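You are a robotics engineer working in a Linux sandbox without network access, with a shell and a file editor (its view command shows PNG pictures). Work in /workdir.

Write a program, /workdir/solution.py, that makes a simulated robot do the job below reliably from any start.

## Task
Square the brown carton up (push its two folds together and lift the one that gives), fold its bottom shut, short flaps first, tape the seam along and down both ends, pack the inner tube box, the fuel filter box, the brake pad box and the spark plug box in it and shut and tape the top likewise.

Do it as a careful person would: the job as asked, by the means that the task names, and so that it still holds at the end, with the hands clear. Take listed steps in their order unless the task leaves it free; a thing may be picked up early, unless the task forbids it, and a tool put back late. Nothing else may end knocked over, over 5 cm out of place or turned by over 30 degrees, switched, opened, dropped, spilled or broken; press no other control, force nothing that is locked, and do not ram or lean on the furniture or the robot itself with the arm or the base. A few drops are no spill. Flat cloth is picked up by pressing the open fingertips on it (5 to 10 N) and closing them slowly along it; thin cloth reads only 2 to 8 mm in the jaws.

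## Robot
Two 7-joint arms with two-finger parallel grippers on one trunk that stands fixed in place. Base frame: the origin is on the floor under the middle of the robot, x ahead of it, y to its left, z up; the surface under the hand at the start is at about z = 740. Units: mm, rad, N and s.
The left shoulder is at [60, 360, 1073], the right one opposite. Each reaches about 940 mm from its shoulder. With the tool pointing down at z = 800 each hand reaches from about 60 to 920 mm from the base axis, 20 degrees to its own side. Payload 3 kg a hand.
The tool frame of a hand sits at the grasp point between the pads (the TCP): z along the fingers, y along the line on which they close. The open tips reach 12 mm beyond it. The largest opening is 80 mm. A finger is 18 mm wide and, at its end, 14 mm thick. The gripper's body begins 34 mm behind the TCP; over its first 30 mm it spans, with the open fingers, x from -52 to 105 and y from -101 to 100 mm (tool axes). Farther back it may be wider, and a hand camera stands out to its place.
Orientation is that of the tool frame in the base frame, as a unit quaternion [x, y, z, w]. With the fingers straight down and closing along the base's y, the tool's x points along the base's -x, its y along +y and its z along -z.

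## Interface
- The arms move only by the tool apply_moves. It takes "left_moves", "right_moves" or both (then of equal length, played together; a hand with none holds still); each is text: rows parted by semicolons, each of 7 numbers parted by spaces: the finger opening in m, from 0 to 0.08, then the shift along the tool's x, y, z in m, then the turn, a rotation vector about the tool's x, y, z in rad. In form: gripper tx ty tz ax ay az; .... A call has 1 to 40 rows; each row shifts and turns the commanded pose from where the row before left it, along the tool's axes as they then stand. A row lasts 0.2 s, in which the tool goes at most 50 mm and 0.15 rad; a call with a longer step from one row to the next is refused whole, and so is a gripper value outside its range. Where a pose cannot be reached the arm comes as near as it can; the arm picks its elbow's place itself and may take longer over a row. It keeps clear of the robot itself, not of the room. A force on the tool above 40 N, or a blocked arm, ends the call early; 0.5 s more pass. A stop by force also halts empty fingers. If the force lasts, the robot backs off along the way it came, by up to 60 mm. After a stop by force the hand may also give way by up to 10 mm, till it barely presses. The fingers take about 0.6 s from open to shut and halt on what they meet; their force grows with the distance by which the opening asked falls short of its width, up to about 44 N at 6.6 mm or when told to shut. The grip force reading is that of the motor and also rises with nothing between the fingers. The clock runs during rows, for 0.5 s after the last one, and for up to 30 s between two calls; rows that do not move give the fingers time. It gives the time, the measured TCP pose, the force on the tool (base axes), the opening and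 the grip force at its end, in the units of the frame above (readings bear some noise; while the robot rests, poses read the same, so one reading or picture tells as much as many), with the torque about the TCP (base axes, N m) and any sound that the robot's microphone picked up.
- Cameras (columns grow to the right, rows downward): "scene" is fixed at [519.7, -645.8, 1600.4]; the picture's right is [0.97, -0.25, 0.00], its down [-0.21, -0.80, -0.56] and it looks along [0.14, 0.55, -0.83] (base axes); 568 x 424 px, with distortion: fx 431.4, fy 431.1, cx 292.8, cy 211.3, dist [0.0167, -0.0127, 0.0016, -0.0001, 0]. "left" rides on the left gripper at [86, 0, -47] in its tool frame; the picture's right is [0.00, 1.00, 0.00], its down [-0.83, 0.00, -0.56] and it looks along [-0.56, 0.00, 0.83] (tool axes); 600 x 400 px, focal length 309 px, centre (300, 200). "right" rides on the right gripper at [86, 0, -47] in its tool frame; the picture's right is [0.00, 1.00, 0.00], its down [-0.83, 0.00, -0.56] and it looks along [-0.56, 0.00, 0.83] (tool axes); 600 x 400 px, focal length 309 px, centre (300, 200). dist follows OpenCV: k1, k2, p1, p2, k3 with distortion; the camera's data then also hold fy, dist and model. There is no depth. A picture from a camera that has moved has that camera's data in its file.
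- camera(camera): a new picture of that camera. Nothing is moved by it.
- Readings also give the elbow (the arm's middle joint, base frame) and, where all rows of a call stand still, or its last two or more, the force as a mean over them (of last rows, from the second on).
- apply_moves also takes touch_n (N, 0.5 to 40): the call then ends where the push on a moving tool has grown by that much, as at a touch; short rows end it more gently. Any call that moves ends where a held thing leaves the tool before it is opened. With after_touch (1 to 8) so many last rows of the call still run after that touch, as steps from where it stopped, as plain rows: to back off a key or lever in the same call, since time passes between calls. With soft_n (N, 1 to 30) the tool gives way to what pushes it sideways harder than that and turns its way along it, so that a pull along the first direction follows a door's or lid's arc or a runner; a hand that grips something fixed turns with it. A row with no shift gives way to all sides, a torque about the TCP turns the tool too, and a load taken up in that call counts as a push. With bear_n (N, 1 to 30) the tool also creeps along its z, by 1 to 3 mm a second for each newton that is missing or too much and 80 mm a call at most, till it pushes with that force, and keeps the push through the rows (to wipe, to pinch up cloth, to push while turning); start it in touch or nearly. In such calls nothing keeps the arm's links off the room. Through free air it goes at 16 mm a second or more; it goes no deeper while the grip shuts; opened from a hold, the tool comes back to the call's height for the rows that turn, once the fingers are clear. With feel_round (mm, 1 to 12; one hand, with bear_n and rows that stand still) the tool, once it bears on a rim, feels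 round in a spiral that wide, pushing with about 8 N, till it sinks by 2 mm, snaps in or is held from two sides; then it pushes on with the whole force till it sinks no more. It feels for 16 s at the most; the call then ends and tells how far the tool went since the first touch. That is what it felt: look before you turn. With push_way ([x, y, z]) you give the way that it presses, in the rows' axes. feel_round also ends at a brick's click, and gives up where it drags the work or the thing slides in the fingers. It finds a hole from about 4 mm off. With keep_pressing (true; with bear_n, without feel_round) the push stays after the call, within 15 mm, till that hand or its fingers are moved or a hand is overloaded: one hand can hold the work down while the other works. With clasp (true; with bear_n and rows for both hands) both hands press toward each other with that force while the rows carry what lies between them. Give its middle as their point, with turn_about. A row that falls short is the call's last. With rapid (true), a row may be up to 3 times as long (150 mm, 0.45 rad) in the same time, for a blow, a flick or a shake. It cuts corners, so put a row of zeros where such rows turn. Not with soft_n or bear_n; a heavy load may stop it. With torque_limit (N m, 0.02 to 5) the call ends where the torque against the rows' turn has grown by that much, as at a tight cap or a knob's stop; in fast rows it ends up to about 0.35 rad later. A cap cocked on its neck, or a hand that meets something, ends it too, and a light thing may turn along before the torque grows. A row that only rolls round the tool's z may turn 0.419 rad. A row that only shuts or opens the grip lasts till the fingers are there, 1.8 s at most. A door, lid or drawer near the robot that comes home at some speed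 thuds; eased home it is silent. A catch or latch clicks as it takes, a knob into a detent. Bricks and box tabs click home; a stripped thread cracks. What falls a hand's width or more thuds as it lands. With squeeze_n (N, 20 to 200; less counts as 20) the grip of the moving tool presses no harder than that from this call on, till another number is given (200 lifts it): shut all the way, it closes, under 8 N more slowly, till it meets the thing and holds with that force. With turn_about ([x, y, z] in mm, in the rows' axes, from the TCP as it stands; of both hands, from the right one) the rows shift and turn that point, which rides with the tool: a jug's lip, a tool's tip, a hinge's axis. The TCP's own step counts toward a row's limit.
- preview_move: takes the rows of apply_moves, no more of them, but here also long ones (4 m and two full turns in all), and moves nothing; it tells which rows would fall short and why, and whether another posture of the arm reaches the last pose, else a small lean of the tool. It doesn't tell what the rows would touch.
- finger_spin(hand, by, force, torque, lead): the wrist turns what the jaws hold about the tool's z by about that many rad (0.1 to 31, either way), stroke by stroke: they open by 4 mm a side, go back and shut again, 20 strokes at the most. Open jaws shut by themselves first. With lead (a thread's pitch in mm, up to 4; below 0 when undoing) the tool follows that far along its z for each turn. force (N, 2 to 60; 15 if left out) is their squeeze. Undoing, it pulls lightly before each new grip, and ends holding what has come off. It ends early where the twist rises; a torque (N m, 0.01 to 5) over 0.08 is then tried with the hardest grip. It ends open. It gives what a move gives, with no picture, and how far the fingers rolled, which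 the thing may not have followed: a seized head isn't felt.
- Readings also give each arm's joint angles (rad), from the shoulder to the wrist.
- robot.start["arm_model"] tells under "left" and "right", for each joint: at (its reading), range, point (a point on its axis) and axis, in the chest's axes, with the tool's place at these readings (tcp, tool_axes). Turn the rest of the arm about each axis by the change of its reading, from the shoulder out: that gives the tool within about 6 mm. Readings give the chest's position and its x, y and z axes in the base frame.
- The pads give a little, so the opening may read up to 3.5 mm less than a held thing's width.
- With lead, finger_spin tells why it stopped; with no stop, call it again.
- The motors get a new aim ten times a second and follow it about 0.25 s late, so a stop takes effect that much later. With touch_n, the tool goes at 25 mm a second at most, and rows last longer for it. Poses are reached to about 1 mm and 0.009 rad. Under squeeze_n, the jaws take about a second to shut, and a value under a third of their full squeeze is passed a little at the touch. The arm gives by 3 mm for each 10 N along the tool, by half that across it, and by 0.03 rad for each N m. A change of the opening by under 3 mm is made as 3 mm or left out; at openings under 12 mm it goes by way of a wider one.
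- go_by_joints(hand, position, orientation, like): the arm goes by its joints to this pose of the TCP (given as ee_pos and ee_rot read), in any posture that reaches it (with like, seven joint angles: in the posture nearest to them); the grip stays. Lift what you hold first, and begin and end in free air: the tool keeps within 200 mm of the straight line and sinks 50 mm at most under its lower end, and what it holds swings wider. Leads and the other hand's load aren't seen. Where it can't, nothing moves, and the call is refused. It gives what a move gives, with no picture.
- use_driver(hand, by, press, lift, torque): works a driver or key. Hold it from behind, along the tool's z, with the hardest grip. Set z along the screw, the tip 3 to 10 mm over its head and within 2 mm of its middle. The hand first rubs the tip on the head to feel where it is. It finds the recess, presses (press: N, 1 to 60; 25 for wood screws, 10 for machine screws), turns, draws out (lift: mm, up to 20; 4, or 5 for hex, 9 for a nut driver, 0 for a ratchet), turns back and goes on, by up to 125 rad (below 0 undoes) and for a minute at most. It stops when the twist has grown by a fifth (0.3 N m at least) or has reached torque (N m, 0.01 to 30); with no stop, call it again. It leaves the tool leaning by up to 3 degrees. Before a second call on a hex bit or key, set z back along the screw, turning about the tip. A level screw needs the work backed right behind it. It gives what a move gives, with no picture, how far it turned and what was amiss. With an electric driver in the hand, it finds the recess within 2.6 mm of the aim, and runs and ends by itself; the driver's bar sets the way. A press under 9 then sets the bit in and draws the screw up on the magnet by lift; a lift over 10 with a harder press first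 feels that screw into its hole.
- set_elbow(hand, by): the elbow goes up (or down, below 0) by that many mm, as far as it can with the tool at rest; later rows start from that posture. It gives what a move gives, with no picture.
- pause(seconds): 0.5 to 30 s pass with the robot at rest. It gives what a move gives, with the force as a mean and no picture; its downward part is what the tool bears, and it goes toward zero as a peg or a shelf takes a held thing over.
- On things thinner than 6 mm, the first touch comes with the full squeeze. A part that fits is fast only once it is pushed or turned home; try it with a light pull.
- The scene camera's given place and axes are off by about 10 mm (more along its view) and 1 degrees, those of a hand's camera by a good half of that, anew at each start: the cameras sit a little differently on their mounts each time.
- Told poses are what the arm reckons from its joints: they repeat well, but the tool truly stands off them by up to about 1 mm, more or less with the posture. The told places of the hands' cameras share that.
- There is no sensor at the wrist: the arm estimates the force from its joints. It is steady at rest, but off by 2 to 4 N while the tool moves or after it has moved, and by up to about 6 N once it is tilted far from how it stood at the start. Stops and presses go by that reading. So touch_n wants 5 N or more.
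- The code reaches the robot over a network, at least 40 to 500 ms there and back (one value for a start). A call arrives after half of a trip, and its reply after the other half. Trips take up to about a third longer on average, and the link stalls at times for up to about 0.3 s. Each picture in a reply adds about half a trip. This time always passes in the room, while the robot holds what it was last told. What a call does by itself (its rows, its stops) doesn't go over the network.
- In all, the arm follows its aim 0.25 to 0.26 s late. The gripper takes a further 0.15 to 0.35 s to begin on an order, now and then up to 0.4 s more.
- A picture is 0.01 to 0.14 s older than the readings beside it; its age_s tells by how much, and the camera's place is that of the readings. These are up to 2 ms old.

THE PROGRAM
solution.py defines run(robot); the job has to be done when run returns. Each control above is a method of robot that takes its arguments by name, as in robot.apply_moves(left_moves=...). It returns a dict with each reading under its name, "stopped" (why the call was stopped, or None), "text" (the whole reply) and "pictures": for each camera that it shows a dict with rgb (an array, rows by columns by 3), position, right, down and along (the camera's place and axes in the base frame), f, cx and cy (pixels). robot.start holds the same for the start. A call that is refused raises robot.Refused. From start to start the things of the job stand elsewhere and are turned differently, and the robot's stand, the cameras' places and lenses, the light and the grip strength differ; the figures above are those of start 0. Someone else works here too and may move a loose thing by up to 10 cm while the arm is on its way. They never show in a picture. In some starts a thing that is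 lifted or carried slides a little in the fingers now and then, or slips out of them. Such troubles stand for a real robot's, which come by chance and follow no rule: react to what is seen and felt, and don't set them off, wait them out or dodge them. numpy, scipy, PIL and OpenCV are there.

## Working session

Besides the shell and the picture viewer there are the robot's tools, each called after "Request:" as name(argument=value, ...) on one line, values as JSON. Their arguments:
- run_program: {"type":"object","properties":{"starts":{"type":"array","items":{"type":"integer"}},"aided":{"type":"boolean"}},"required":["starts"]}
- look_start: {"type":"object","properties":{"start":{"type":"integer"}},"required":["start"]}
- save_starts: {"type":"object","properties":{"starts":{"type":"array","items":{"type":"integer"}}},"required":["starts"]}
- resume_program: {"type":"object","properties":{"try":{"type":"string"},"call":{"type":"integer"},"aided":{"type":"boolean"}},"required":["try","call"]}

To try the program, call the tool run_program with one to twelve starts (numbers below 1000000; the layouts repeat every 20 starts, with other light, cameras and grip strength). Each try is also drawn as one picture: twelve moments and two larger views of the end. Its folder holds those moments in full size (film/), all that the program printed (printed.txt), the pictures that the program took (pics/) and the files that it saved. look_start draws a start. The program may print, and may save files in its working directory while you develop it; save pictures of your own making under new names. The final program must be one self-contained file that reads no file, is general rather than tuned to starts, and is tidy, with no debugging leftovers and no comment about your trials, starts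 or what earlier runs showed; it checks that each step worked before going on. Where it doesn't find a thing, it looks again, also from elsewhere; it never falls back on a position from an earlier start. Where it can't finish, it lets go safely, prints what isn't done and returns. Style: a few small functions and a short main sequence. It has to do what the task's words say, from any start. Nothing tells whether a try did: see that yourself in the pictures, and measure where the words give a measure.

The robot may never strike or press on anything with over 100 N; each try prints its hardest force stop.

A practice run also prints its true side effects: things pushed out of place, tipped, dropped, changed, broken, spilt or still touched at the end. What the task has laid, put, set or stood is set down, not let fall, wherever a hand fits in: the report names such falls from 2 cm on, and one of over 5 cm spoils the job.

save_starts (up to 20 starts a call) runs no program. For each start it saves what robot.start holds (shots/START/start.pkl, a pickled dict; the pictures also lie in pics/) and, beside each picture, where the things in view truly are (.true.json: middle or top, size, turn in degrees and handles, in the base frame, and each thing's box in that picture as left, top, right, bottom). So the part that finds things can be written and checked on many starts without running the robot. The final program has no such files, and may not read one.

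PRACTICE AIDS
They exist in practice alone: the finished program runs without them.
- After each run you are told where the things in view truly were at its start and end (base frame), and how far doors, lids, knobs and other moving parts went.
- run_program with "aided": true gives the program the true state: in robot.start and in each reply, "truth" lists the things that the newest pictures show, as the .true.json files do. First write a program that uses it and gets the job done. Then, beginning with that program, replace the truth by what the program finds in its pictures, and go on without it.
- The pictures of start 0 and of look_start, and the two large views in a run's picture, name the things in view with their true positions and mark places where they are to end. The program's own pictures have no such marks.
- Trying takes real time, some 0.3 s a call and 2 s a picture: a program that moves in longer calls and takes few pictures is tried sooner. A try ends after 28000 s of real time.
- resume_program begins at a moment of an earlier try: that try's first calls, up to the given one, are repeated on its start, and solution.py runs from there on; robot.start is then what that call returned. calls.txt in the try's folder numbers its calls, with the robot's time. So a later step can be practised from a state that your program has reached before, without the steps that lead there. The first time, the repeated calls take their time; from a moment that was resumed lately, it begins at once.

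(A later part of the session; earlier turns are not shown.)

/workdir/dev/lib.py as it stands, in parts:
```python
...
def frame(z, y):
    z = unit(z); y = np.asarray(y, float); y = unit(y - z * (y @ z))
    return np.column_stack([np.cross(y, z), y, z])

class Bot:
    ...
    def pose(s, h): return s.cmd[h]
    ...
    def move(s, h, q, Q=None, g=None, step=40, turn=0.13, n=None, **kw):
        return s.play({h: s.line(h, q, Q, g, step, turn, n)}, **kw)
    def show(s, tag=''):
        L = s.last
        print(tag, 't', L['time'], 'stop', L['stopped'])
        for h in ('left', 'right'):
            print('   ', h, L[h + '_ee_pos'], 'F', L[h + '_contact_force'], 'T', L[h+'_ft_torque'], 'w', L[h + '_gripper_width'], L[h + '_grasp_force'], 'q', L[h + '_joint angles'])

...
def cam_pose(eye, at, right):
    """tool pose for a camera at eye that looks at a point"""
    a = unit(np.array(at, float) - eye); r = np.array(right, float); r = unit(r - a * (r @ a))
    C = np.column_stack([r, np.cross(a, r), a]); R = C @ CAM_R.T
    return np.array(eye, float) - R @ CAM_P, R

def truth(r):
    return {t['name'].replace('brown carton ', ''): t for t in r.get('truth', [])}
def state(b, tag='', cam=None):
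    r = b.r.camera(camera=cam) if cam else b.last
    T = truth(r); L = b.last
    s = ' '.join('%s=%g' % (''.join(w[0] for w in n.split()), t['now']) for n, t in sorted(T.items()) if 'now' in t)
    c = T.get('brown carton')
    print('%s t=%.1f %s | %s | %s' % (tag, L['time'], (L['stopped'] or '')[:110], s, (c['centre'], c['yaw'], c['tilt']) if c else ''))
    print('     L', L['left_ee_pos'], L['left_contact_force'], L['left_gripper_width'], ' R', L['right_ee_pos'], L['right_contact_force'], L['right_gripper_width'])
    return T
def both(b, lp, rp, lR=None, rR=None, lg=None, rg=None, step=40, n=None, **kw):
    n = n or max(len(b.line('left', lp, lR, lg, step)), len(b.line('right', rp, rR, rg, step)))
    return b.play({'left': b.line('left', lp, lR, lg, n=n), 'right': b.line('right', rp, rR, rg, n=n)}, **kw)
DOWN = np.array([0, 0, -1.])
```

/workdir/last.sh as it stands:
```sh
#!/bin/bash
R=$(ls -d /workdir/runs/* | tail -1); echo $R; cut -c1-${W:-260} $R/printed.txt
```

Request:
run_program(starts=[0], aided=true)

```text
start 0: the program ran to its end; ended at 27 s after 21 calls; force stops 1, the hardest at 40 N; side effects: none; picture: runs/006_start0/film.png
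truly, at the start (base frame, mm): brown carton middle [620.0, -205.0, 742.0], turned -90.0 degrees; inner tube box middle [756.0, -29.0, 762.0], turned 101.0 degrees; brown carton inside top [570.0, -205.0, 818.0], turned -90.0 degrees; fuel filter box middle [791.0, 84.0, 760.0], turned -21.0 degrees; brake pad box middle [574.0, 94.0, 751.0], turned 46.0 degrees; spark plug box middle [586.0, -43.0, 753.0], turned 57.0 degrees; brown carton front bottom flap middle [526.0, -205.0, 742.0], turned to 0.0 degrees (shut 90.0, open 0.0); brown carton left bottom flap middle [530.0, -175.0, 748.0], turned to 0.0 degrees (shut 90.0, open 0.0); brown carton back bottom flap middle [526.0, -355.0, 751.0], turned to 0.0 degrees (shut 90.0, open 0.0); brown carton right bottom flap middle [530.0, -385.0, 744.0], turned to -0.0 degrees (shut 90.0, open 0.0); brown carton left wall middle [620.0, -175.0, 748.0], turned to 2.0 degrees (shut 90.0, open 0.0); brown carton back wall middle [620.0, -355.0, 751.0], turned to 178.0 degrees (shut 90.0, open 0.0); brown carton right wall middle [620.0, -385.0, 744.0], turned to 2.0 degrees (shut 90.0, open 0.0); brown carton left top flap middle [710.0, -175.0, 748.0], turned to 0.0 degrees (shut 90.0, open 0.0); brown carton front top flap middle [714.0, -205.0, 742.0], turned to 0.0 degrees (shut 90.0, open 0.0); brown carton back top flap middle [714.0, -355.0, 751.0], turned to 0.0 degrees (shut 90.0, open 0.0)
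truly, at the end (base frame, mm): brown carton middle [623.0, -193.0, 742.0], turned -91.0 degrees; inner tube box middle [756.0, -29.0, 762.0], turned 101.0 degrees; brown carton inside top [574.0, -192.0, 819.0], turned -91.0 degrees; fuel filter box middle [791.0, 84.0, 760.0], turned -21.0 degrees; brake pad box middle [574.0, 94.0, 751.0], turned 46.0 degrees; spark plug box middle [586.0, -40.0, 753.0], turned 56.0 degrees; brown carton left wall middle [624.0, -163.0, 748.0], turned to 2.0 degrees (shut 90.0, open 0.0); brown carton left top flap middle [714.0, -165.0, 748.0], turned to 0.2 degrees (shut 90.0, open 0.0); brown carton right wall middle [620.0, -373.0, 744.0], turned to 2.0 degrees (shut 90.0, open 0.0); blue tape gun middle [644.0, -586.0, 769.0], turned 10.0 degrees; brown carton front top flap middle [717.0, -195.0, 742.0], turned to -0.0 degrees (shut 90.0, open 0.0); brown carton back wall middle [620.0, -343.0, 751.0], turned to 178.0 degrees (shut 90.0, open 0.0); brown carton right top flap middle [710.0, -375.0, 744.0], turned to 0.1 degrees (shut 90.0, open 0.0); brown carton right bottom flap middle [530.0, -371.0, 744.0], turned to 0.1 degrees (shut 90.0, open 0.0); brown carton left bottom flap middle [534.0, -161.0, 748.0], turned to 0.2 degrees (shut 90.0, open 0.0); brown carton back top flap middle [714.0, -345.0, 751.0], turned to 0.3 degrees (shut 90.0, open 0.0)
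truly, parts that move: brown carton front bottom flap turns from 90 (shut) to 0 (open) degrees: 0 at the start, 0 to 0 on the way, -0 at the end; brown carton left bottom flap turns from 90 (shut) to 0 (open) degrees: 0 at the start, 0 to 0.2 on the way, 0.2 at the end; brown carton back bottom flap turns from 90 (shut) to 0 (open) degrees: 0 at the start, 0 to 0.3 on the way, 0.3 at the end; brown carton right bottom flap turns from 90 (shut) to 0 (open) degrees: -0 at the start, -0 to 0.1 on the way, 0.1 at the end; brown carton left wall turns from 90 (shut) to 0 (open) degrees: 2 at the start, 2 to 2 on the way, 2 at the end; brown carton back wall turns from 90 (shut) to 0 (open) degrees: 178 at the start, 178 to 178 on the way, 178 at the end; brown carton right wall turns from 90 (shut) to 0 (open) degrees: 2 at the start, 2 to 2 on the way, 2 at the end; brown carton left top flap turns from 90 (shut) to 0 (open) degrees: 0 at the start, 0 to 0.2 on the way, 0.2 at the end
=2 rbf=-0 | ([621.0, -197.0, 764.0], -90.0, 12)
     L [657.2, -85.6, 754.7] [-0.2, 14.0, 1.6] 0.0  R [619.5, -453.9, 831.1] [-0.5, -16.9, 4.0] 40.1
lift 40 t=15.0  | bbf=0 btf=0 bw=178 fbf=-0 ftf=0 lbf=0 ltf=0 lw=2 rbf=-0 | ([623.0, -192.0, 771.0], -91.0, 16)
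     L [658.9, -82.0, 754.4] [1.0, 20.2, 2.1] 0.0  R [619.8, -443.8, 855.1] [-1.4, -27.0, 7.5] 40.1
lift 50 t=16.5 stopped in row 3 (right hand): the force on the tool passed its limit at 40 N (the readings are from after the | bbf=0.3 btf=0.3 bw=178 fbf=-0 ftf=-0 lbf=0.2 ltf=0.2 lw=2 rbf=0.1 | ([623.0, -193.0, 742.0], -91.0, 0)
     L [660.3, -77.9, 754.2] [-0.5, 0.4, -1.0] 0.0  R [620.6, -431.5, 875.2] [1.3, -1.8, 0.4] 40.1
lift 60 t=19.0  | bbf=0.3 btf=0.3 bw=178 fbf=-0 ftf=-0 lbf=0.2 ltf=0.2 lw=2 rbf=0.1 | ([623.0, -193.0, 742.0], -91.0, 0)
     L [660.4, -77.7, 754.3] [-0.6, 0.2, -1.1] 0.0  R [620.3, -392.0, 883.2] [1.5, -1.6, 0.5] 40.1
pushed t=19.0  | bbf=0.3 btf=0.3 bw=178 fbf=-0 ftf=-0 lbf=0.2 ltf=0.2 lw=2 rbf=0.1 | ([623.0, -193.0, 742.0], -91.0, 0)
     L [660.4, -77.7, 754.3] [-0.6, 0.2, -1.1] 0.0  R [620.3, -392.0, 883.2] [1.5, -1.6, 0.5] 40.1
back 55 t=20.8  | bbf=0.3 btf=0.3 bw=178 fbf=-0 ftf=-0 lbf=0.2 ltf=0.2 lw=2 rbf=0.1 rtf=0.1 rw=2 | ([623.0, -193.0, 742.0], -91.0, 0)
     L [660.4, -77.7, 754.4] [-0.8, 0.2, -1.1] 0.0  R [619.2, -418.6, 876.7] [0.1, -0.1, 0.6] 40.1
back 50 t=21.9  | bbf=0.3 btf=0.3 bw=178 fbf=-0 ftf=-0 lbf=0.2 ltf=0.2 lw=2 rbf=0.1 rtf=0.1 rw=2 | ([623.0, -193.0, 742.0], -91.0, 0)
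     L [660.4, -77.6, 754.3] [-0.7, 0.1, -0.9] 0.0  R [619.5, -429.2, 868.4] [-0.2, -0.9, 0.5] 40.1
back 40 t=23.2  | bbf=0.3 btf=0.3 bw=178 ftf=-0 lbf=0.2 ltf=0.2 lw=2 rbf=0.1 rtf=0.1 rw=2 | ([623.0, -193.0, 742.0], -91.0, 0)
     L [660.4, -77.7, 754.4] [-0.6, 0.1, -0.8] 0.0  R [619.3, -447.4, 849.6] [1.5, -0.1, 0.9] 40.1
back 30 t=24.5  | bbf=0.3 btf=0.3 bw=178 ftf=-0 lbf=0.2 ltf=0.2 lw=2 rbf=0.1 rtf=0.1 rw=2 | ([623.0, -193.0, 742.0], -91.0, 0)
     L [660.4, -77.7, 754.4] [-0.6, 0.3, -1.0] 0.0  R [619.6, -461.6, 828.3] [1.2, -0.1, 0.8] 40.1
back 20 t=25.8  | bbf=0.3 btf=0.3 bw=178 ftf=-0 lbf=0.2 ltf=0.2 lw=2 rbf=0.1 rtf=0.1 rw=2 | ([623.0, -193.0, 742.0], -91.0, 0)
     L [660.4, -77.7, 754.5] [-0.6, 0.3, -0.9] 0.0  R [619.4, -472.0, 805.2] [1.0, 0.8, 1.1] 40.1
back 10 t=27.1  | bbf=0.3 btf=0.3 bw=178 ftf=-0 lbf=0.2 ltf=0.2 lw=2 rbf=0.1 rtf=0.1 rw=2 | ([623.0, -193.0, 742.0], -91.0, 0)
     L [660.4, -77.7, 754.4] [-0.6, 0.2, -1.0] 0.0  R [619.7, -478.8, 779.3] [1.9, -1.1, 0.9] 40.1
```

```bash
cd /workdir; ./last.sh | head -20; R=$(ls -d runs/* | tail -1); ls $R/film
```

```text
/workdir/runs/006_start0
above t=3.5  | bbf=0 btf=0 bw=178 fbf=0 ftf=0 lbf=0 ltf=0 lw=2 rbf=-0 | ([620.0, -205.0, 742.0], -90.0, 0)
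     L [654.4, -85.2, 899.8] [-0.5, 0.5, 0.3] 0.0  R [619.9, -478.2, 899.0] [0.8, 1.0, 0.5] 40.1
push t=7.3  | bbf=0 btf=0 bw=178 fbf=0 ftf=0 lbf=0 ltf=0 lw=2 rbf=-0 | ([620.0, -203.0, 742.0], -90.0, 0)
     L [655.7, -89.9, 755.0] [-0.6, 6.1, 0.6] 0.0  R [619.7, -467.3, 754.2] [0.0, -6.3, 2.0] 40.1
lift 3 t=8.2  | bbf=0 btf=0 bw=178 fbf=0 ftf=0 lbf=0 ltf=0 lw=2 rbf=-0 | ([621.0, -204.0, 744.0], -90.0, 1)
     L [655.7, -90.2, 755.0] [-0.2, 4.9, -0.1] 0.0  R [620.7, -467.5, 762.6] [1.0, -5.5, 0.2] 40.1
lift 6 t=9.1  | bbf=0 btf=0 bw=178 fbf=0 ftf=0 lbf=0 ltf=0 lw=2 rbf=-0 | ([620.0, -204.0, 746.0], -90.0, 2)
     L [655.7, -90.0, 755.0] [-0.5, 5.6, 0.4] 0.0  R [620.3, -467.1, 769.9] [0.7, -5.8, -0.6] 40.1
lift 10 t=10.2  | bbf=0 btf=0 bw=178 fbf=0 ftf=0 lbf=0 ltf=0 lw=2 rbf=-0 | ([620.0, -203.0, 749.0], -90.0, 4)
     L [655.7, -89.8, 755.0] [-0.7, 6.2, 0.5] 0.0  R [619.8, -466.1, 780.5] [1.3, -5.3, -0.1] 40.1
lift 15 t=11.3  | bbf=0 btf=0 bw=178 fbf=0 ftf=0 lbf=0 ltf=0 lw=2 rbf=-0 | ([621.0, -202.0, 753.0], -90.0, 6)
     L [656.0, -89.1, 754.8] [-0.3, 7.7, 0.7] 0.0  R [619.8, -464.1, 793.9] [-0.3, -8.7, 0.6] 40.1
lift 20 t=12.4  | bbf=0 btf=0 bw=178 fbf=0 ftf=0 lbf=0 ltf=0 lw=2 rbf=-0 | ([621.0, -201.0, 757.0], -90.0, 8)
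     L [656.4, -88.2, 754.6] [-0.6, 9.8, 1.1] 0.0  R [619.7, -461.0, 806.8] [-0.2, -10.8, 2.1] 40.1
lift 30 t=13.7  | bbf=0 btf=0 bw=178 fbf=0 ftf=0 lbf=0 ltf=0 lw=2 rbf=-0 | ([621.0, -197.0, 764.0], -90.0, 12)
     L [657.2, -85.6, 754.7] [-0.2, 14.0, 1.6] 0.0  R [619.5, -453.9, 831.1] [-0.5, -16.9, 4.0] 40.1
lift 40 t=15.0  | bbf=0 btf=0 bw=178 fbf=-0 ftf=0 lbf=0 ltf=0 lw=2 rbf=-0 | ([623.0, -192.0, 771.0], -91.0, 16)
     L [658.9, -82.0, 754.4] [1.0, 20.2, 2.1] 0.0  R [619.8, -443.8, 855.1] [-1.4, -27.0, 7.5] 40.1
lift 50 t=16.5 stopped in row 3 (right hand): the force on the tool passed its limit at 40 N (the readings are from after the | bbf=0.3 btf=0.3 bw=178 fbf=-0 ftf=-0 lbf=0.2 ltf=0.2 lw=2 rbf=0.1 | ([623.0, -193.0, 742.0], -91.0, 0)
00_0s.png
01_4s.png
02_4s.png
03_9s.png
04_9s.png
05_15s.png
06_15s.png
07_19s.png
08_19s.png
09_24s.png
10_24s.png
11_27s.png
```

View /workdir/runs/006_start0/film.png

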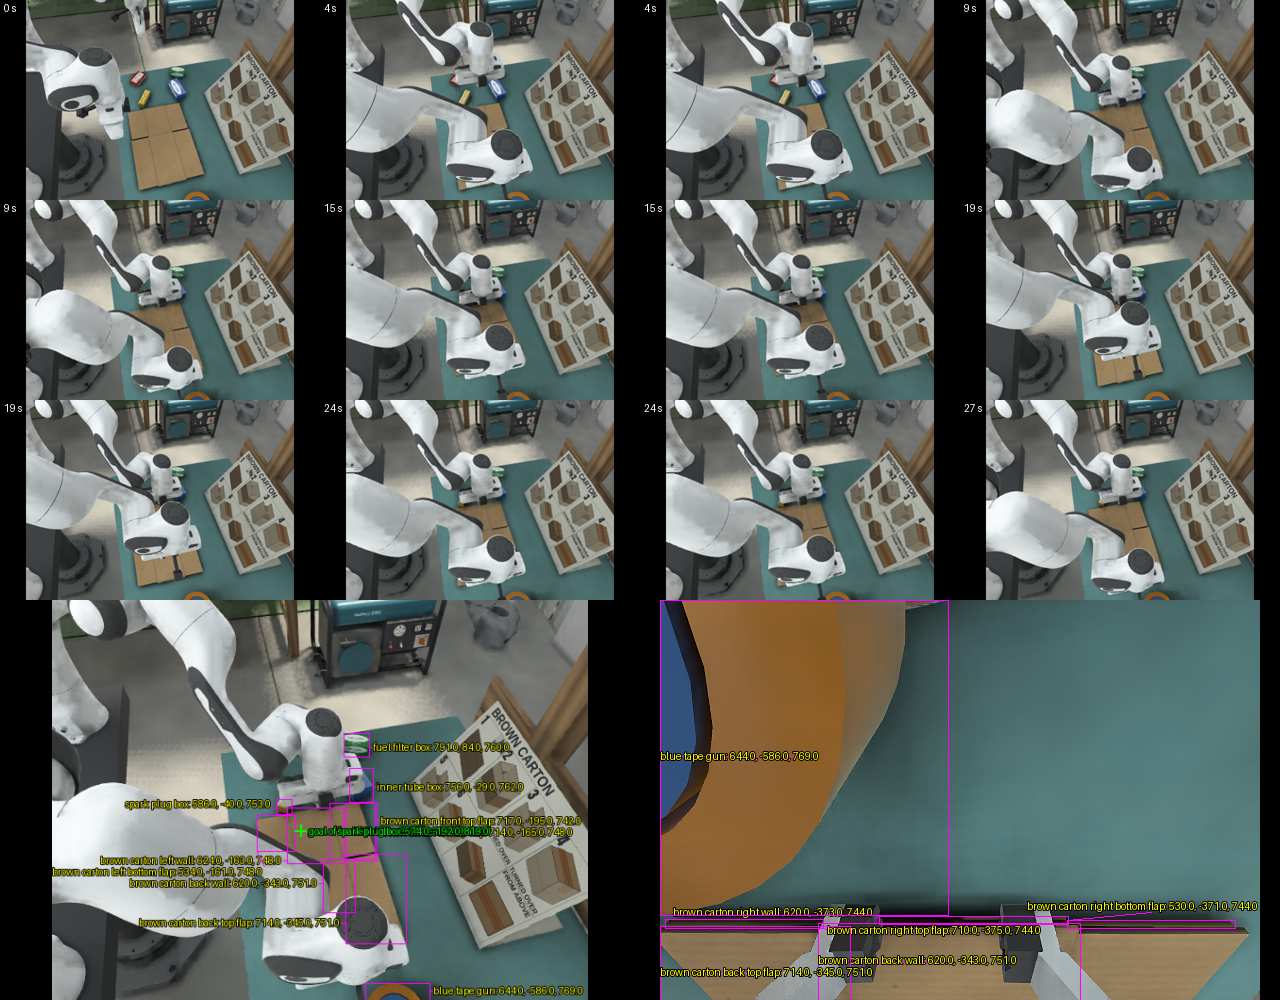

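```bash
cd /workdir; cat >> dev/lib.py <<'E'
def carton_frame(T):
    c = T['brown carton']; a = np.radians(c['yaw'] + 90)
    Rz = Rot.from_rotvec([0, 0, a]).as_matrix()
    o = np.array([c['centre'][0], c['centre'][1], 740.])
    return o, Rz
def rx(d): return Rot.from_rotvec([np.radians(d), 0, 0]).as_matrix()
def ry(d): return Rot.from_rotvec([0, np.radians(d), 0]).as_matrix()
def rz(d): return Rot.from_rotvec([0, 0, np.radians(d)]).as_matrix()
def brief(b, tag):
    T = truth(b.last); L = b.last; c = T.get('brown carton', {})
    print(tag, (L['stopped'] or '')[:30], 'lw', T.get('left wall', {}).get('now'), 'tilt', c.get('tilt'), c.get('centre'), 'FL', L['left_contact_force'], 'FR', L['right_contact_force'])
    return T
E
cat > dev/e1.py <<'E'
def run(robot):
    b = Bot(robot)
    RL = frame(DOWN, [1,0,0]); RR = frame(DOWN, [-1,0,0])
    o, C = carton_frame(truth(robot.start))
    W = lambda *p: o + C @ np.array(p, float)
    both(b, W(0,125,150), W(0,-275,150), C@RL, C@RR, 40, 40)
    state(b, 'above', 'scene')
    for tl, tr, zl, zr in ((0,0,14,14),(-8,-8,14,14),(8,8,14,14),(-10,10,15,20),(-10,10,15,18)):
        # positive tilt: hand leans toward -y
        o, C = carton_frame(truth(b.last))
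        QL, QR = C@rx(tl)@RL, C@rx(tr)@RR
        tipL = (rx(tl)@np.array([0,-9,-12]))[1]; tipR = (rx(tr)@np.array([0,9,-12]))[1]
        yl = 105 - min(tipL, -9); yr = -255 - max(tipR, 9)
        both(b, W(0,yl+8,zl+10), W(0,yr-8,zr+10), QL, QR)
        both(b, W(0,yl+8,zl), W(0,yr-8,zr), QL, QR)
        print('--- tilt', tl, tr, zl, zr)
        for pre, dl, dr in ((2.5,0,0),(2.5,10,0),(4.5,10,0),(4.5,25,0),(4.5,10,10),(4.5,0,15)):
            both(b, W(0,yl-pre,zl+dl), W(0,yr+pre,zr+dr), n=3)
            T = brief(b, '%s %s %s'%(pre,dl,dr))
            if T['left wall']['now'] > 4:
                state(b, 'opened', 'scene')
                both(b, W(0,yl+8,zl+dl), W(0,yr-8,zr+dr), n=3); brief(b, 'released')
                break
        both(b, W(0,yl+8,zl+5), W(0,yr-8,zr+5), n=3); brief(b, 'released')
E
cat dev/lib.py dev/e1.py > solution.py
```

```text
(no output)
```

Request:
run_program(starts=[7], aided=true)

```text
start 7: the program ran to its end; ended at 63 s after 47 calls; force stops 0; side effects: pc gun is still touched; picture: runs/007_start7/film.png
truly, at the start (base frame, mm): brown carton middle [570.0, -105.0, 742.0], turned -90.0 degrees; inner tube box middle [735.0, 93.0, 762.0], turned 92.0 degrees; brown carton inside top [520.0, -105.0, 818.0], turned -90.0 degrees; fuel filter box middle [600.0, 110.0, 760.0], turned -1.0 degrees; brake pad box middle [640.0, 206.0, 751.0], turned -86.0 degrees; spark plug box middle [414.0, 139.0, 753.0], turned 104.0 degrees; brown carton back top flap middle [664.0, -255.0, 751.0], turned to 0.0 degrees (shut 90.0, open 0.0); brown carton back wall middle [570.0, -255.0, 751.0], turned to 178.0 degrees (shut 90.0, open 0.0); brown carton front top flap middle [664.0, -105.0, 742.0], turned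 to 0.0 degrees (shut 90.0, open 0.0); brown carton left top flap middle [660.0, -75.0, 748.0], turned to 0.0 degrees (shut 90.0, open 0.0); brown carton left wall middle [570.0, -75.0, 748.0], turned to 2.0 degrees (shut 90.0, open 0.0); brown carton back bottom flap middle [476.0, -255.0, 751.0], turned to 0.0 degrees (shut 90.0, open 0.0); brown carton front bottom flap middle [476.0, -105.0, 742.0], turned to 0.0 degrees (shut 90.0, open 0.0); brown carton left bottom flap middle [480.0, -75.0, 748.0], turned to 0.0 degrees (shut 90.0, open 0.0); leaflet middle [939.0, -180.0, 873.0], turned -90.0 degrees; blue tape gun middle [594.0, -486.0, 769.0], turned 10.0 degrees
truly, at the end (base frame, mm): brown carton middle [568.0, -84.0, 742.0], turned -90.0 degrees; inner tube box middle [735.0, 93.0, 762.0], turned 92.0 degrees; fuel filter box middle [600.0, 110.0, 760.0], turned -1.0 degrees; brake pad box middle [640.0, 206.0, 751.0], turned -86.0 degrees; spark plug box middle [414.0, 139.0, 753.0], turned 104.0 degrees; brown carton left wall middle [568.0, -54.0, 748.0], turned to 2.0 degrees (shut 90.0, open 0.0); brown carton right wall middle [568.0, -264.0, 744.0], turned to 2.0 degrees (shut 90.0, open 0.0); blue tape gun middle [593.0, -460.0, 769.0], turned -4.0 degrees; brown carton back wall middle [568.0, -234.0, 751.0], turned to 178.0 degrees (shut 90.0, open 0.0); brown carton left bottom flap middle [478.0, -54.0, 748.0], turned to 0.1 degrees (shut 90.0, open 0.0); brown carton left top flap middle [658.0, -54.0, 748.0], turned to 0.0 degrees (shut 90.0, open 0.0); brown carton right bottom flap middle [478.0, -264.0, 744.0], turned to 0.0 degrees (shut 90.0, open 0.0); brown carton front bottom flap middle [475.0, -84.0, 742.0], turned to 0.0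 degrees (shut 90.0, open 0.0); brown carton front top flap middle [662.0, -84.0, 742.0], turned to 0.1 degrees (shut 90.0, open 0.0); brown carton back bottom flap middle [475.0, -234.0, 751.0], turned to 0.1 degrees (shut 90.0, open 0.0); brown carton back top flap middle [662.0, -234.0, 751.0], turned to 0.1 degrees (shut 90.0, open 0.0)
truly, parts that move: brown carton back top flap turns from 90 (shut) to 0 (open) degrees: 0 at the start, 0 to 0.1 on the way, 0.1 at the end; brown carton back wall turns from 90 (shut) to 0 (open) degrees: 178 at the start, 178 to 178 on the way, 178 at the end; brown carton front top flap turns from 90 (shut) to 0 (open) degrees: 0 at the start, 0 to 0.1 on the way, 0.1 at the end; brown carton left top flap turns from 90 (shut) to 0 (open) degrees: 0 at the start, 0 to 0 on the way, 0 at the end; brown carton left wall turns from 90 (shut) to 0 (open) degrees: 2 at the start, 2 to 2 on the way, 2 at the end; brown carton back bottom flap turns from 90 (shut) to 0 (open) degrees: 0 at the start, 0 to 0.1 on the way, 0.1 at the end; brown carton front bottom flap turns from 90 (shut) to 0 (open) degrees: 0 at the start, 0 to 0 on the way, 0 at the end; brown carton left bottom flap turns from 90 (shut) to 0 (open) degrees: 0 at the start, 0 to 0.1 on the way, 0.1 at the end
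 -8 14 14
2.5 0 0  lw 2.0 tilt 0 [570.0, -105.0, 742.0] FL [0.6, 6.5, 2.1] FR [-0.4, -3.2, 2.0]
2.5 10 0  lw 2.0 tilt 1 [570.0, -104.0, 748.0] FL [0.5, 6.6, -0.5] FR [0.1, -3.4, 0.9]
4.5 10 0  lw 2.0 tilt 1 [570.0, -104.0, 748.0] FL [0.5, 10.5, -0.4] FR [-0.2, -7.2, 2.3]
4.5 25 0  lw 2.0 tilt 4 [570.0, -104.0, 758.0] FL [1.0, 9.7, -0.8] FR [0.3, -6.5, 2.1]
4.5 10 10  lw 2.0 tilt 0 [570.0, -104.0, 750.0] FL [1.9, 11.2, 0.3] FR [-1.5, -7.5, -0.6]
4.5 0 15  lw 2.0 tilt 2 [570.0, -105.0, 746.0] FL [0.1, 10.0, 4.2] FR [-1.0, -6.7, 0.2]
released  lw 2.0 tilt 0 [569.0, -105.0, 742.0] FL [0.4, 1.9, 0.6] FR [-0.2, 1.4, 2.1]
--- tilt 8 8 14 14
2.5 0 0  lw 2.0 tilt 0 [569.0, -105.0, 742.0] FL [0.0, 5.8, 2.4] FR [-0.6, -4.5, 6.6]
2.5 10 0  lw 2.0 tilt 2 [569.0, -105.0, 747.0] FL [1.7, 6.0, -0.3] FR [-0.7, -4.3, 6.9]
4.5 10 0  lw 2.0 tilt 2 [570.0, -104.0, 747.0] FL [1.1, 9.4, 0.1] FR [-1.3, -8.4, 6.6]
4.5 25 0  lw 2.0 tilt 5 [570.0, -105.0, 757.0] FL [0.8, 9.3, 0.9] FR [-1.1, -8.3, 6.1]
4.5 10 10  lw 2.0 tilt 0 [569.0, -104.0, 742.0] FL [0.5, 2.1, 1.7] FR [-1.0, -0.3, 0.8]
4.5 0 15  lw 2.0 tilt 0 [570.0, -104.0, 742.0] FL [-2.7, 5.3, 13.2] FR [-0.9, 0.4, 0.7]
released  lw 2.0 tilt 0 [569.0, -92.0, 742.0] FL [2.0, -0.2, 5.3] FR [0.2, 1.4, 1.6]
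--- tilt -10 10 15 20
2.5 0 0  lw 2.0 tilt 0 [568.0, -92.0, 742.0] FL [2.3, 7.3, 1.0] FR [-1.6, -4.8, 5.4]
2.5 10 0  lw 2.0 tilt 1 [568.0, -94.0, 744.0] FL [1.8, 1.9, -0.3] FR [-1.0, -0.8, 5.3]
4.5 10 0  lw 2.0 tilt 1 [568.0, -94.0, 744.0] FL [1.1, 2.8, -0.2] FR [-1.6, -1.3, 4.5]
4.5 25 0  lw 2.0 tilt 1 [568.0, -94.0, 744.0] FL [1.0, 3.3, -0.4] FR [-1.9, -1.2, 5.1]
4.5 10 10  lw 2.0 tilt 0 [568.0, -94.0, 742.0] FL [-1.1, 4.0, 3.1] FR [-0.5, 0.4, 2.8]
4.5 0 15  lw 2.0 tilt 0 [568.0, -94.0, 742.0] FL [0.0, 3.1, 7.6] FR [-0.7, 0.0, 1.9]
released  lw 2.0 tilt 0 [568.0, -87.0, 742.0] FL [0.5, 1.9, 0.7] FR [-1.1, 0.6, 1.7]
--- tilt -10 10 15 18
2.5 0 0  lw 2.0 tilt 0 [568.0, -87.0, 742.0] FL [1.1, 6.7, 1.7] FR [-0.5, -4.3, 8.3]
2.5 10 0  lw 2.0 tilt 1 [568.0, -89.0, 744.0] FL [1.6, 3.4, -0.2] FR [-0.5, -2.1, 9.5]
4.5 10 0  lw 2.0 tilt 1 [568.0, -89.0, 744.0] FL [2.0, 4.0, 0.7] FR [-1.5, -2.4, 9.3]
4.5 25 0  lw 2.0 tilt 1 [568.0, -89.0, 744.0] FL [1.0, 3.5, -0.2] FR [-1.5, -2.0, 9.4]
4.5 10 10  lw 2.0 tilt 0 [569.0, -89.0, 742.0] FL [1.1, 3.6, 1.7] FR [-0.7, 0.1, 0.9]
4.5 0 15  lw 2.0 tilt 0 [569.0, -89.0, 742.0] FL [0.2, 4.7, 5.5] FR [-1.1, 0.9, 1.2]
released  lw 2.0 tilt 0 [568.0, -84.0, 742.0] FL [1.3, 1.7, 0.3] FR [-1.9, -0.6, 2.4]
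```

```bash
cd /workdir; ./last.sh | head -24
```

```text
/workdir/runs/007_start7
above t=3.2  | bbf=0 btf=0 bw=178 fbf=0 ftf=0 lbf=0 ltf=0 lw=2 | ([570.0, -105.0, 742.0], -90.0, 0)
     L [570.1, 19.7, 890.1] [0.6, 4.0, 0.9] 39.9  R [569.3, -379.6, 890.1] [-0.4, 0.0, 0.7] 39.9
--- tilt 0 0 14 14
2.5 0 0  lw 2.0 tilt 0 [571.0, -105.0, 742.0] FL [0.7, 9.1, 1.9] FR [-1.6, -3.9, 1.4]
2.5 10 0  lw 2.0 tilt 2 [570.0, -104.0, 747.0] FL [1.2, 8.6, -1.1] FR [-1.1, -4.6, 0.3]
4.5 10 0  lw 2.0 tilt 2 [570.0, -105.0, 747.0] FL [1.4, 12.2, -0.9] FR [-1.4, -8.3, 0.0]
4.5 25 0  lw 2.0 tilt 4 [570.0, -104.0, 757.0] FL [1.2, 11.9, -1.1] FR [-1.8, -7.8, -0.2]
4.5 10 10  lw 2.0 tilt 0 [570.0, -105.0, 750.0] FL [-0.6, 12.3, 0.8] FR [-0.3, -8.5, -0.1]
4.5 0 15  lw 2.0 tilt 2 [571.0, -104.0, 746.0] FL [-2.3, 10.4, 4.9] FR [-0.3, -7.4, -1.3]
released  lw 2.0 tilt 0 [570.0, -105.0, 742.0] FL [-0.6, 1.5, 1.6] FR [-1.4, 0.4, 0.9]
--- tilt -8 -8 14 14
2.5 0 0  lw 2.0 tilt 0 [570.0, -105.0, 742.0] FL [0.6, 6.5, 2.1] FR [-0.4, -3.2, 2.0]
2.5 10 0  lw 2.0 tilt 1 [570.0, -104.0, 748.0] FL [0.5, 6.6, -0.5] FR [0.1, -3.4, 0.9]
4.5 10 0  lw 2.0 tilt 1 [570.0, -104.0, 748.0] FL [0.5, 10.5, -0.4] FR [-0.2, -7.2, 2.3]
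4.5 25 0  lw 2.0 tilt 4 [570.0, -104.0, 758.0] FL [1.0, 9.7, -0.8] FR [0.3, -6.5, 2.1]
4.5 10 10  lw 2.0 tilt 0 [570.0, -104.0, 750.0] FL [1.9, 11.2, 0.3] FR [-1.5, -7.5, -0.6]
4.5 0 15  lw 2.0 tilt 2 [570.0, -105.0, 746.0] FL [0.1, 10.0, 4.2] FR [-1.0, -6.7, 0.2]
released  lw 2.0 tilt 0 [569.0, -105.0, 742.0] FL [0.4, 1.9, 0.6] FR [-0.2, 1.4, 2.1]
--- tilt 8 8 14 14
2.5 0 0  lw 2.0 tilt 0 [569.0, -105.0, 742.0] FL [0.0, 5.8, 2.4] FR [-0.6, -4.5, 6.6]
2.5 10 0  lw 2.0 tilt 2 [569.0, -105.0, 747.0] FL [1.7, 6.0, -0.3] FR [-0.7, -4.3, 6.9]
4.5 10 0  lw 2.0 tilt 2 [570.0, -104.0, 747.0] FL [1.1, 9.4, 0.1] FR [-1.3, -8.4, 6.6]
4.5 25 0  lw 2.0 tilt 5 [570.0, -105.0, 757.0] FL [0.8, 9.3, 0.9] FR [-1.1, -8.3, 6.1]
```

```bash
cd /workdir; cat > dev/e1.py <<'E'
def run(robot):
    b = Bot(robot)
    RL = frame(DOWN, [1,0,0]); RR = frame(DOWN, [-1,0,0])
    o, C = carton_frame(truth(robot.start))
    W = lambda *p: o + C @ np.array(p, float)
    both(b, W(0,125,150), W(0,-275,150), C@RL, C@RR, 40, 40)
    state(b, 'above', 'scene')
    for tl, tr, zl, zr in ((0,0,13,13),(0,0,15.5,20),(0,0,13,19)):
        o, C = carton_frame(truth(b.last))
        QL, QR = C@rx(tl)@RL, C@rx(tr)@RR
        yl = 114; yr = -264
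        both(b, W(0,yl+8,zl+10), W(0,yr-8,zr+10), QL, QR)
        both(b, W(0,yl+8,zl), W(0,yr-8,zr), QL, QR)
        print('--- tilt', tl, tr, zl, zr)
        for pre, dl, dr in ((4,0,0),(8,0,0),(8,4,0),(8,10,0),(10.5,10,0),(10.5,30,0),(11.5,50,0),(10,10,10),(10,0,6)):
            both(b, W(0,yl-pre,zl+dl), W(0,yr+pre,zr+dr), n=3)
            T = brief(b, '%s %s %s'%(pre,dl,dr))
            if T['left wall']['now'] > 4:
                state(b, 'opened', 'scene')
                both(b, W(0,yl+8,zl+dl), W(0,yr-8,zr+dr), n=3); brief(b, 'released')
                break
        both(b, W(0,yl+8,zl+5), W(0,yr-8,zr+5), n=3); brief(b, 'released')
    o, C = carton_frame(truth(b.last))
    both(b, W(0,125,150), W(0,-275,150))
    p, R = cam_pose(W(-215,-250,45), W(-131,-235,5), C@[0,1,0])
    b.move('right', W(-200,-250,150), R)
    b.move('right', p+[0,0,30], R)
    robot.camera(camera='right'); b.show()
E
cat dev/lib.py dev/e1.py > solution.py; python3 -c "
exec(open('dev/lib.py').read())
print(cam_pose([-215,-250,45],[-131,-235,5],[0,1,0]))"
```

```text
(array([-118.04256058, -236.12361627,   48.4206602 ]), array([[-0.85624667, -0.14370801,  0.49617501],
       [-0.08937205,  0.98725124,  0.13171037],
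       [-0.50877723,  0.06843239, -0.85817407]]))
```

Request:
run_program(starts=[7], aided=true)

```text
start 7: the program ran to its end; ended at 57 s after 44 calls; force stops 0; side effects: none; picture: runs/008_start7/film.png
truly, at the start (base frame, mm): brown carton middle [570.0, -105.0, 742.0], turned -90.0 degrees; inner tube box middle [735.0, 93.0, 762.0], turned 92.0 degrees; brown carton inside top [520.0, -105.0, 818.0], turned -90.0 degrees; fuel filter box middle [600.0, 110.0, 760.0], turned -1.0 degrees; brake pad box middle [640.0, 206.0, 751.0], turned -86.0 degrees; spark plug box middle [414.0, 139.0, 753.0], turned 104.0 degrees; brown carton back top flap middle [664.0, -255.0, 751.0], turned to 0.0 degrees (shut 90.0, open 0.0); brown carton back wall middle [570.0, -255.0, 751.0], turned to 178.0 degrees (shut 90.0, open 0.0); brown carton front top flap middle [664.0, -105.0, 742.0], turned to 0.0 degrees (shut 90.0, open 0.0); brown carton left top flap middle [660.0, -75.0, 748.0], turned to 0.0 degrees (shut 90.0, open 0.0); brown carton left wall middle [570.0, -75.0, 748.0], turned to 2.0 degrees (shut 90.0, open 0.0); brown carton back bottom flap middle [476.0, -255.0, 751.0], turned to 0.0 degrees (shut 90.0, open 0.0); brown carton front bottom flap middle [476.0, -105.0, 742.0], turned to 0.0 degrees (shut 90.0, open 0.0); brown carton left bottom flap middle [480.0, -75.0, 748.0], turned to 0.0 degrees (shut 90.0, open 0.0); leaflet middle [939.0, -180.0, 873.0], turned -90.0 degrees; blue tape gun middle [594.0, -486.0, 769.0], turned 10.0 degrees
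truly, at the end (base frame, mm): brown carton middle [569.0, -103.0, 742.0], turned -90.0 degrees; inner tube box middle [735.0, 93.0, 762.0], turned 92.0 degrees; brown carton inside top [519.0, -103.0, 819.0], turned -90.0 degrees; fuel filter box middle [600.0, 110.0, 760.0], turned -1.0 degrees; brake pad box middle [640.0, 206.0, 751.0], turned -86.0 degrees; spark plug box middle [414.0, 139.0, 753.0], turned 104.0 degrees; brown carton right bottom flap middle [479.0, -283.0, 744.0], turned to 0.1 degrees (shut 90.0, open 0.0); brown carton back bottom flap middle [475.0, -253.0, 751.0], turned to 0.1 degrees (shut 90.0, open 0.0); brown carton back wall middle [569.0, -253.0, 751.0], turned to 178.0 degrees (shut 90.0, open 0.0); brown carton left wall middle [569.0, -73.0, 748.0], turned to 2.0 degrees (shut 90.0, open 0.0); brown carton left top flap middle [659.0, -73.0, 748.0], turned to 0.1 degrees (shut 90.0, open 0.0); brown carton left bottom flap middle [479.0, -73.0, 748.0], turned to 0.1 degrees (shut 90.0, open 0.0); brown carton front top flap middle [663.0, -103.0, 742.0], turned to 0.0 degrees (shut 90.0, open 0.0); brown carton front bottom flap middle [475.0, -103.0, 742.0], turned to -0.0 degrees (shut 90.0, open 0.0); blue tape gun middle [594.0, -486.0, 769.0], turned 10.0 degrees; brown carton back top flap middle [663.0, -253.0, 751.0], turned to 0.1 degrees (shut 90.0, open 0.0)
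truly, parts that move: brown carton back top flap turns from 90 (shut) to 0 (open) degrees: 0 at the start, 0 to 0.1 on the way, 0.1 at the end; brown carton back wall turns from 90 (shut) to 0 (open) degrees: 178 at the start, 170.5 to 178 on the way, 178 at the end; brown carton front top flap turns from 90 (shut) to 0 (open) degrees: 0 at the start, 0 to 0.1 on the way, 0 at the end; brown carton left top flap turns from 90 (shut) to 0 (open) degrees: 0 at the start, 0 to 0.1 on the way, 0.1 at the end; brown carton left wall turns from 90 (shut) to 0 (open) degrees: 2 at the start, 2 to 9.5 on the way, 2 at the end; brown carton back bottom flap turns from 90 (shut) to 0 (open) degrees: 0 at the start, 0 to 0.1 on the way, 0.1 at the end; brown carton front bottom flap turns from 90 (shut) to 0 (open) degrees: 0 at the start, 0 to 0 on the way, -0 at the end; brown carton left bottom flap turns from 90 (shut) to 0 (open) degrees: 0 at the start, 0 to 0.1 on the way, 0.1 at the end
sed  lw 2.0 tilt 0 [569.0, -105.0, 742.0] FL [-0.2, 3.0, 1.3] FR [-0.6, 0.1, 2.0]
--- tilt 0 0 15.5 20
4 0 0  lw 2.0 tilt 0 [569.0, -104.0, 742.0] FL [-0.9, 11.8, 2.0] FR [-0.2, -7.5, 1.1]
8 0 0  lw 2.0 tilt 0 [570.0, -104.0, 742.0] FL [-1.3, 18.4, 3.5] FR [-0.3, -15.2, 0.7]
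8 4 0  lw 2.0 tilt 0 [570.0, -104.0, 743.0] FL [-0.8, 17.4, 0.0] FR [-0.4, -15.1, 0.6]
8 10 0  lw 2.0 tilt 1 [570.0, -104.0, 747.0] FL [0.1, 17.1, -0.1] FR [-0.1, -14.5, 1.0]
10.5 10 0  lw 2.0 tilt 1 [570.0, -104.0, 747.0] FL [0.7, 20.9, 0.1] FR [-0.8, -18.1, 0.5]
10.5 30 0  lw 2.0 tilt 5 [570.0, -104.0, 761.0] FL [0.1, 20.0, 0.2] FR [0.9, -18.4, -0.5]
11.5 50 0  lw 2.0 tilt 8 [570.0, -104.0, 776.0] FL [-0.3, 21.1, 1.7] FR [0.7, -18.1, -1.5]
10 10 10  lw 2.0 tilt 0 [570.0, -104.0, 750.0] FL [0.8, 21.8, 3.0] FR [-0.1, -18.0, 1.1]
10 0 6  lw 4.2 tilt 0 [570.0, -104.0, 742.0] FL [-1.7, 22.8, 7.2] FR [-1.6, -17.5, 1.0]
opened t=34.4  | bbf=0 btf=0 bw=175.8 fbf=0 ftf=0.1 lbf=0 ltf=0 lw=4.2 | ([570.0, -104.0, 742.0], -90.0, 0)
     L [571.0, 8.5, 756.1] [-1.7, 22.8, 7.2] 40.2  R [568.5, -366.6, 765.5] [-1.6, -17.5, 1.0] 40.2
released  lw 2.0 tilt 0 [569.0, -105.0, 742.0] FL [1.8, 0.6, 1.4] FR [0.7, 0.8, 0.4]
released  lw 2.0 tilt 0 [569.0, -105.0, 742.0] FL [1.5, 1.6, -0.8] FR [1.0, 1.2, 1.6]
--- tilt 0 0 13 19
4 0 0  lw 2.0 tilt 0 [569.0, -104.0, 742.0] FL [0.7, 9.2, 2.2] FR [1.3, -6.4, -0.2]
8 0 0  lw 2.0 tilt 0 [569.0, -105.0, 742.0] FL [-0.8, 18.5, 4.7] FR [0.7, -15.1, 0.7]
8 4 0  lw 2.0 tilt 0 [570.0, -104.0, 742.0] FL [0.4, 17.4, 0.3] FR [0.8, -14.3, 0.1]
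8 10 0  lw 2.0 tilt 1 [570.0, -104.0, 747.0] FL [1.0, 15.6, 0.7] FR [0.9, -13.8, -0.1]
10.5 10 0  lw 3.7 tilt 2 [570.0, -104.0, 745.0] FL [0.8, 20.8, 1.8] FR [-2.1, -19.2, 1.9]
10.5 30 0  lw 9.5 tilt 8 [570.0, -103.0, 756.0] FL [-1.0, 20.2, 1.0] FR [-1.3, -17.0, -0.3]
opened t=47.6  | bbf=0 btf=0 bw=170.5 fbf=0 ftf=0.1 lbf=0 ltf=0 lw=9.5 rbf=-0 | ([570.0, -103.0, 756.0], -90.0, 8)
     L [571.3, 8.2, 782.3] [-1.0, 20.2, 1.0] 39.9  R [568.4, -365.8, 757.8] [-1.3, -17.0, -0.3] 40.2
released  lw 2.0 tilt 0 [569.0, -103.0, 742.0] FL [-1.9, 1.6, 0.5] FR [-0.7, 0.3, 1.5]
released  lw 2.0 tilt 0 [569.0, -103.0, 742.0] FL [1.3, 1.9, 0.7] FR [-0.4, 0.5, 0.8]
 t 57.0 stop None
    left [568.8, 23.3, 891.2] F [1.7, 1.9, 0.1] T [-0.08, 0.12, 0.0] w 39.9 0.1 q [0.309, 0.436, 0.286, 1.986, -0.175, 0.742, -0.869]
    right [451.1, -338.8, 818.6] F [-1.3, -1.1, 1.6] T [0.14, -0.19, 0.1] w 39.9 0.0 q [-0.19, 0.197, 0.262, 2.574, 2.805, 0.157, -2.864]
```

```bash
cd /workdir; ./last.sh | head -16
```

```text
/workdir/runs/008_start7
above t=3.2  | bbf=0 btf=0 bw=178 fbf=0 ftf=0 lbf=0 ltf=0 lw=2 | ([570.0, -105.0, 742.0], -90.0, 0)
     L [570.1, 19.7, 890.1] [0.6, 4.0, 0.9] 39.9  R [569.3, -379.6, 890.1] [-0.4, 0.0, 0.7] 39.9
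--- tilt 0 0 13 13
4 0 0  lw 2.0 tilt 0 [570.0, -104.0, 742.0] FL [1.5, 11.8, 1.6] FR [0.1, -7.2, 1.8]
8 0 0  lw 2.0 tilt 0 [570.0, -104.0, 742.0] FL [-1.0, 21.3, 4.7] FR [0.1, -16.9, -0.1]
8 4 0  lw 2.0 tilt 0 [570.0, -104.0, 742.0] FL [0.8, 20.0, -0.2] FR [0.0, -15.4, -0.2]
8 10 0  lw 2.0 tilt 1 [570.0, -104.0, 747.0] FL [1.6, 19.0, -0.6] FR [-1.1, -16.1, 0.5]
10.5 10 0  lw 2.0 tilt 1 [571.0, -104.0, 747.0] FL [0.3, 23.9, -0.1] FR [0.2, -20.6, -0.5]
10.5 30 0  lw 2.0 tilt 4 [571.0, -104.0, 762.0] FL [-0.2, 21.6, 1.2] FR [-0.6, -20.9, 0.8]
11.5 50 0  lw 2.0 tilt 8 [571.0, -105.0, 776.0] FL [0.0, 22.1, 2.3] FR [-0.4, -21.3, 0.7]
10 10 10  lw 7.7 tilt 2 [570.0, -104.0, 745.0] FL [0.0, 21.4, -0.2] FR [-1.9, -18.9, 1.4]
opened t=17.0  | bbf=-0 btf=-0 bw=172.2 fbf=-0 ftf=-0 lbf=-0 ltf=-0 lw=7.8 | ([570.0, -104.0, 746.0], -90.0, 2)
     L [571.4, 8.6, 760.8] [0.0, 21.4, -0.2] 39.9  R [569.3, -366.2, 762.5] [-1.9, -18.9, 1.4] 39.9
released  lw 2.0 tilt 0 [569.0, -105.0, 742.0] FL [-0.1, 2.1, 1.0] FR [-1.3, 0.6, 0.3]
released  lw 2.0 tilt 0 [569.0, -105.0, 742.0] FL [-0.2, 3.0, 1.3] FR [-0.6, 0.1, 2.0]
```

```bash
cd /workdir; cat > dev/e1.py <<'E'
def run(robot):
    b = Bot(robot)
    RL = frame(DOWN, [1,0,0]); RR = frame(DOWN, [-1,0,0])
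    o, C = carton_frame(truth(robot.start))
    W = lambda *p: o + C @ np.array(p, float)
    both(b, W(0,125,150), W(0,-275,150), C@RL, C@RR, 40, 40)
    state(b, 'above', 'scene')
    zl, zr = 13, 15
    yl = 114; yr = -264
    both(b, W(0,yl+8,zl+10), W(0,yr-8,zr+10))
    both(b, W(0,yl+8,zl), W(0,yr-8,zr))
    for pre, dl, dr in ((6,0,0),(6,6,6),(10,6,6),(13,6,6),(15,6,6),(15,3,12),(15,0,20)):
        both(b, W(0,yl-pre,zl+dl), W(0,yr+pre,zr+dr), n=3)
        T = brief(b, '%s %s %s'%(pre,dl,dr))
        if T['left wall']['now'] > 4: break
    for a in (12,20,30,40,50,60,70,78):
        t = np.radians(a); pre = max(3, 12-a/4)
        tl = -np.clip(a-40, 0, 26)
        sh = -0.5*a
        both(b, W(0,yl-pre+sh-tl*0.18,zl-tl*0.1), W(0,yr+pre+sh+150*(1-np.cos(t))-3.5*np.sin(t),zr+150*np.sin(t)-5), C@rx(tl)@RL, step=8)
        brief(b, 'arc %d'%a)
    state(b, 'open', 'scene')
    for k in range(6):
        b.move('right', b.pose('right')[0]+C@[0,-10,-1.5*k], n=2); brief(b, 'back')
    b.move('right', b.pose('right')[0]+C@[0,-10,80]); brief(b, 'free')
    robot.pause(seconds=10); state(b, 'free', 'scene')
E
cat dev/lib.py dev/e1.py > solution.py
```

```text
(no output)
```

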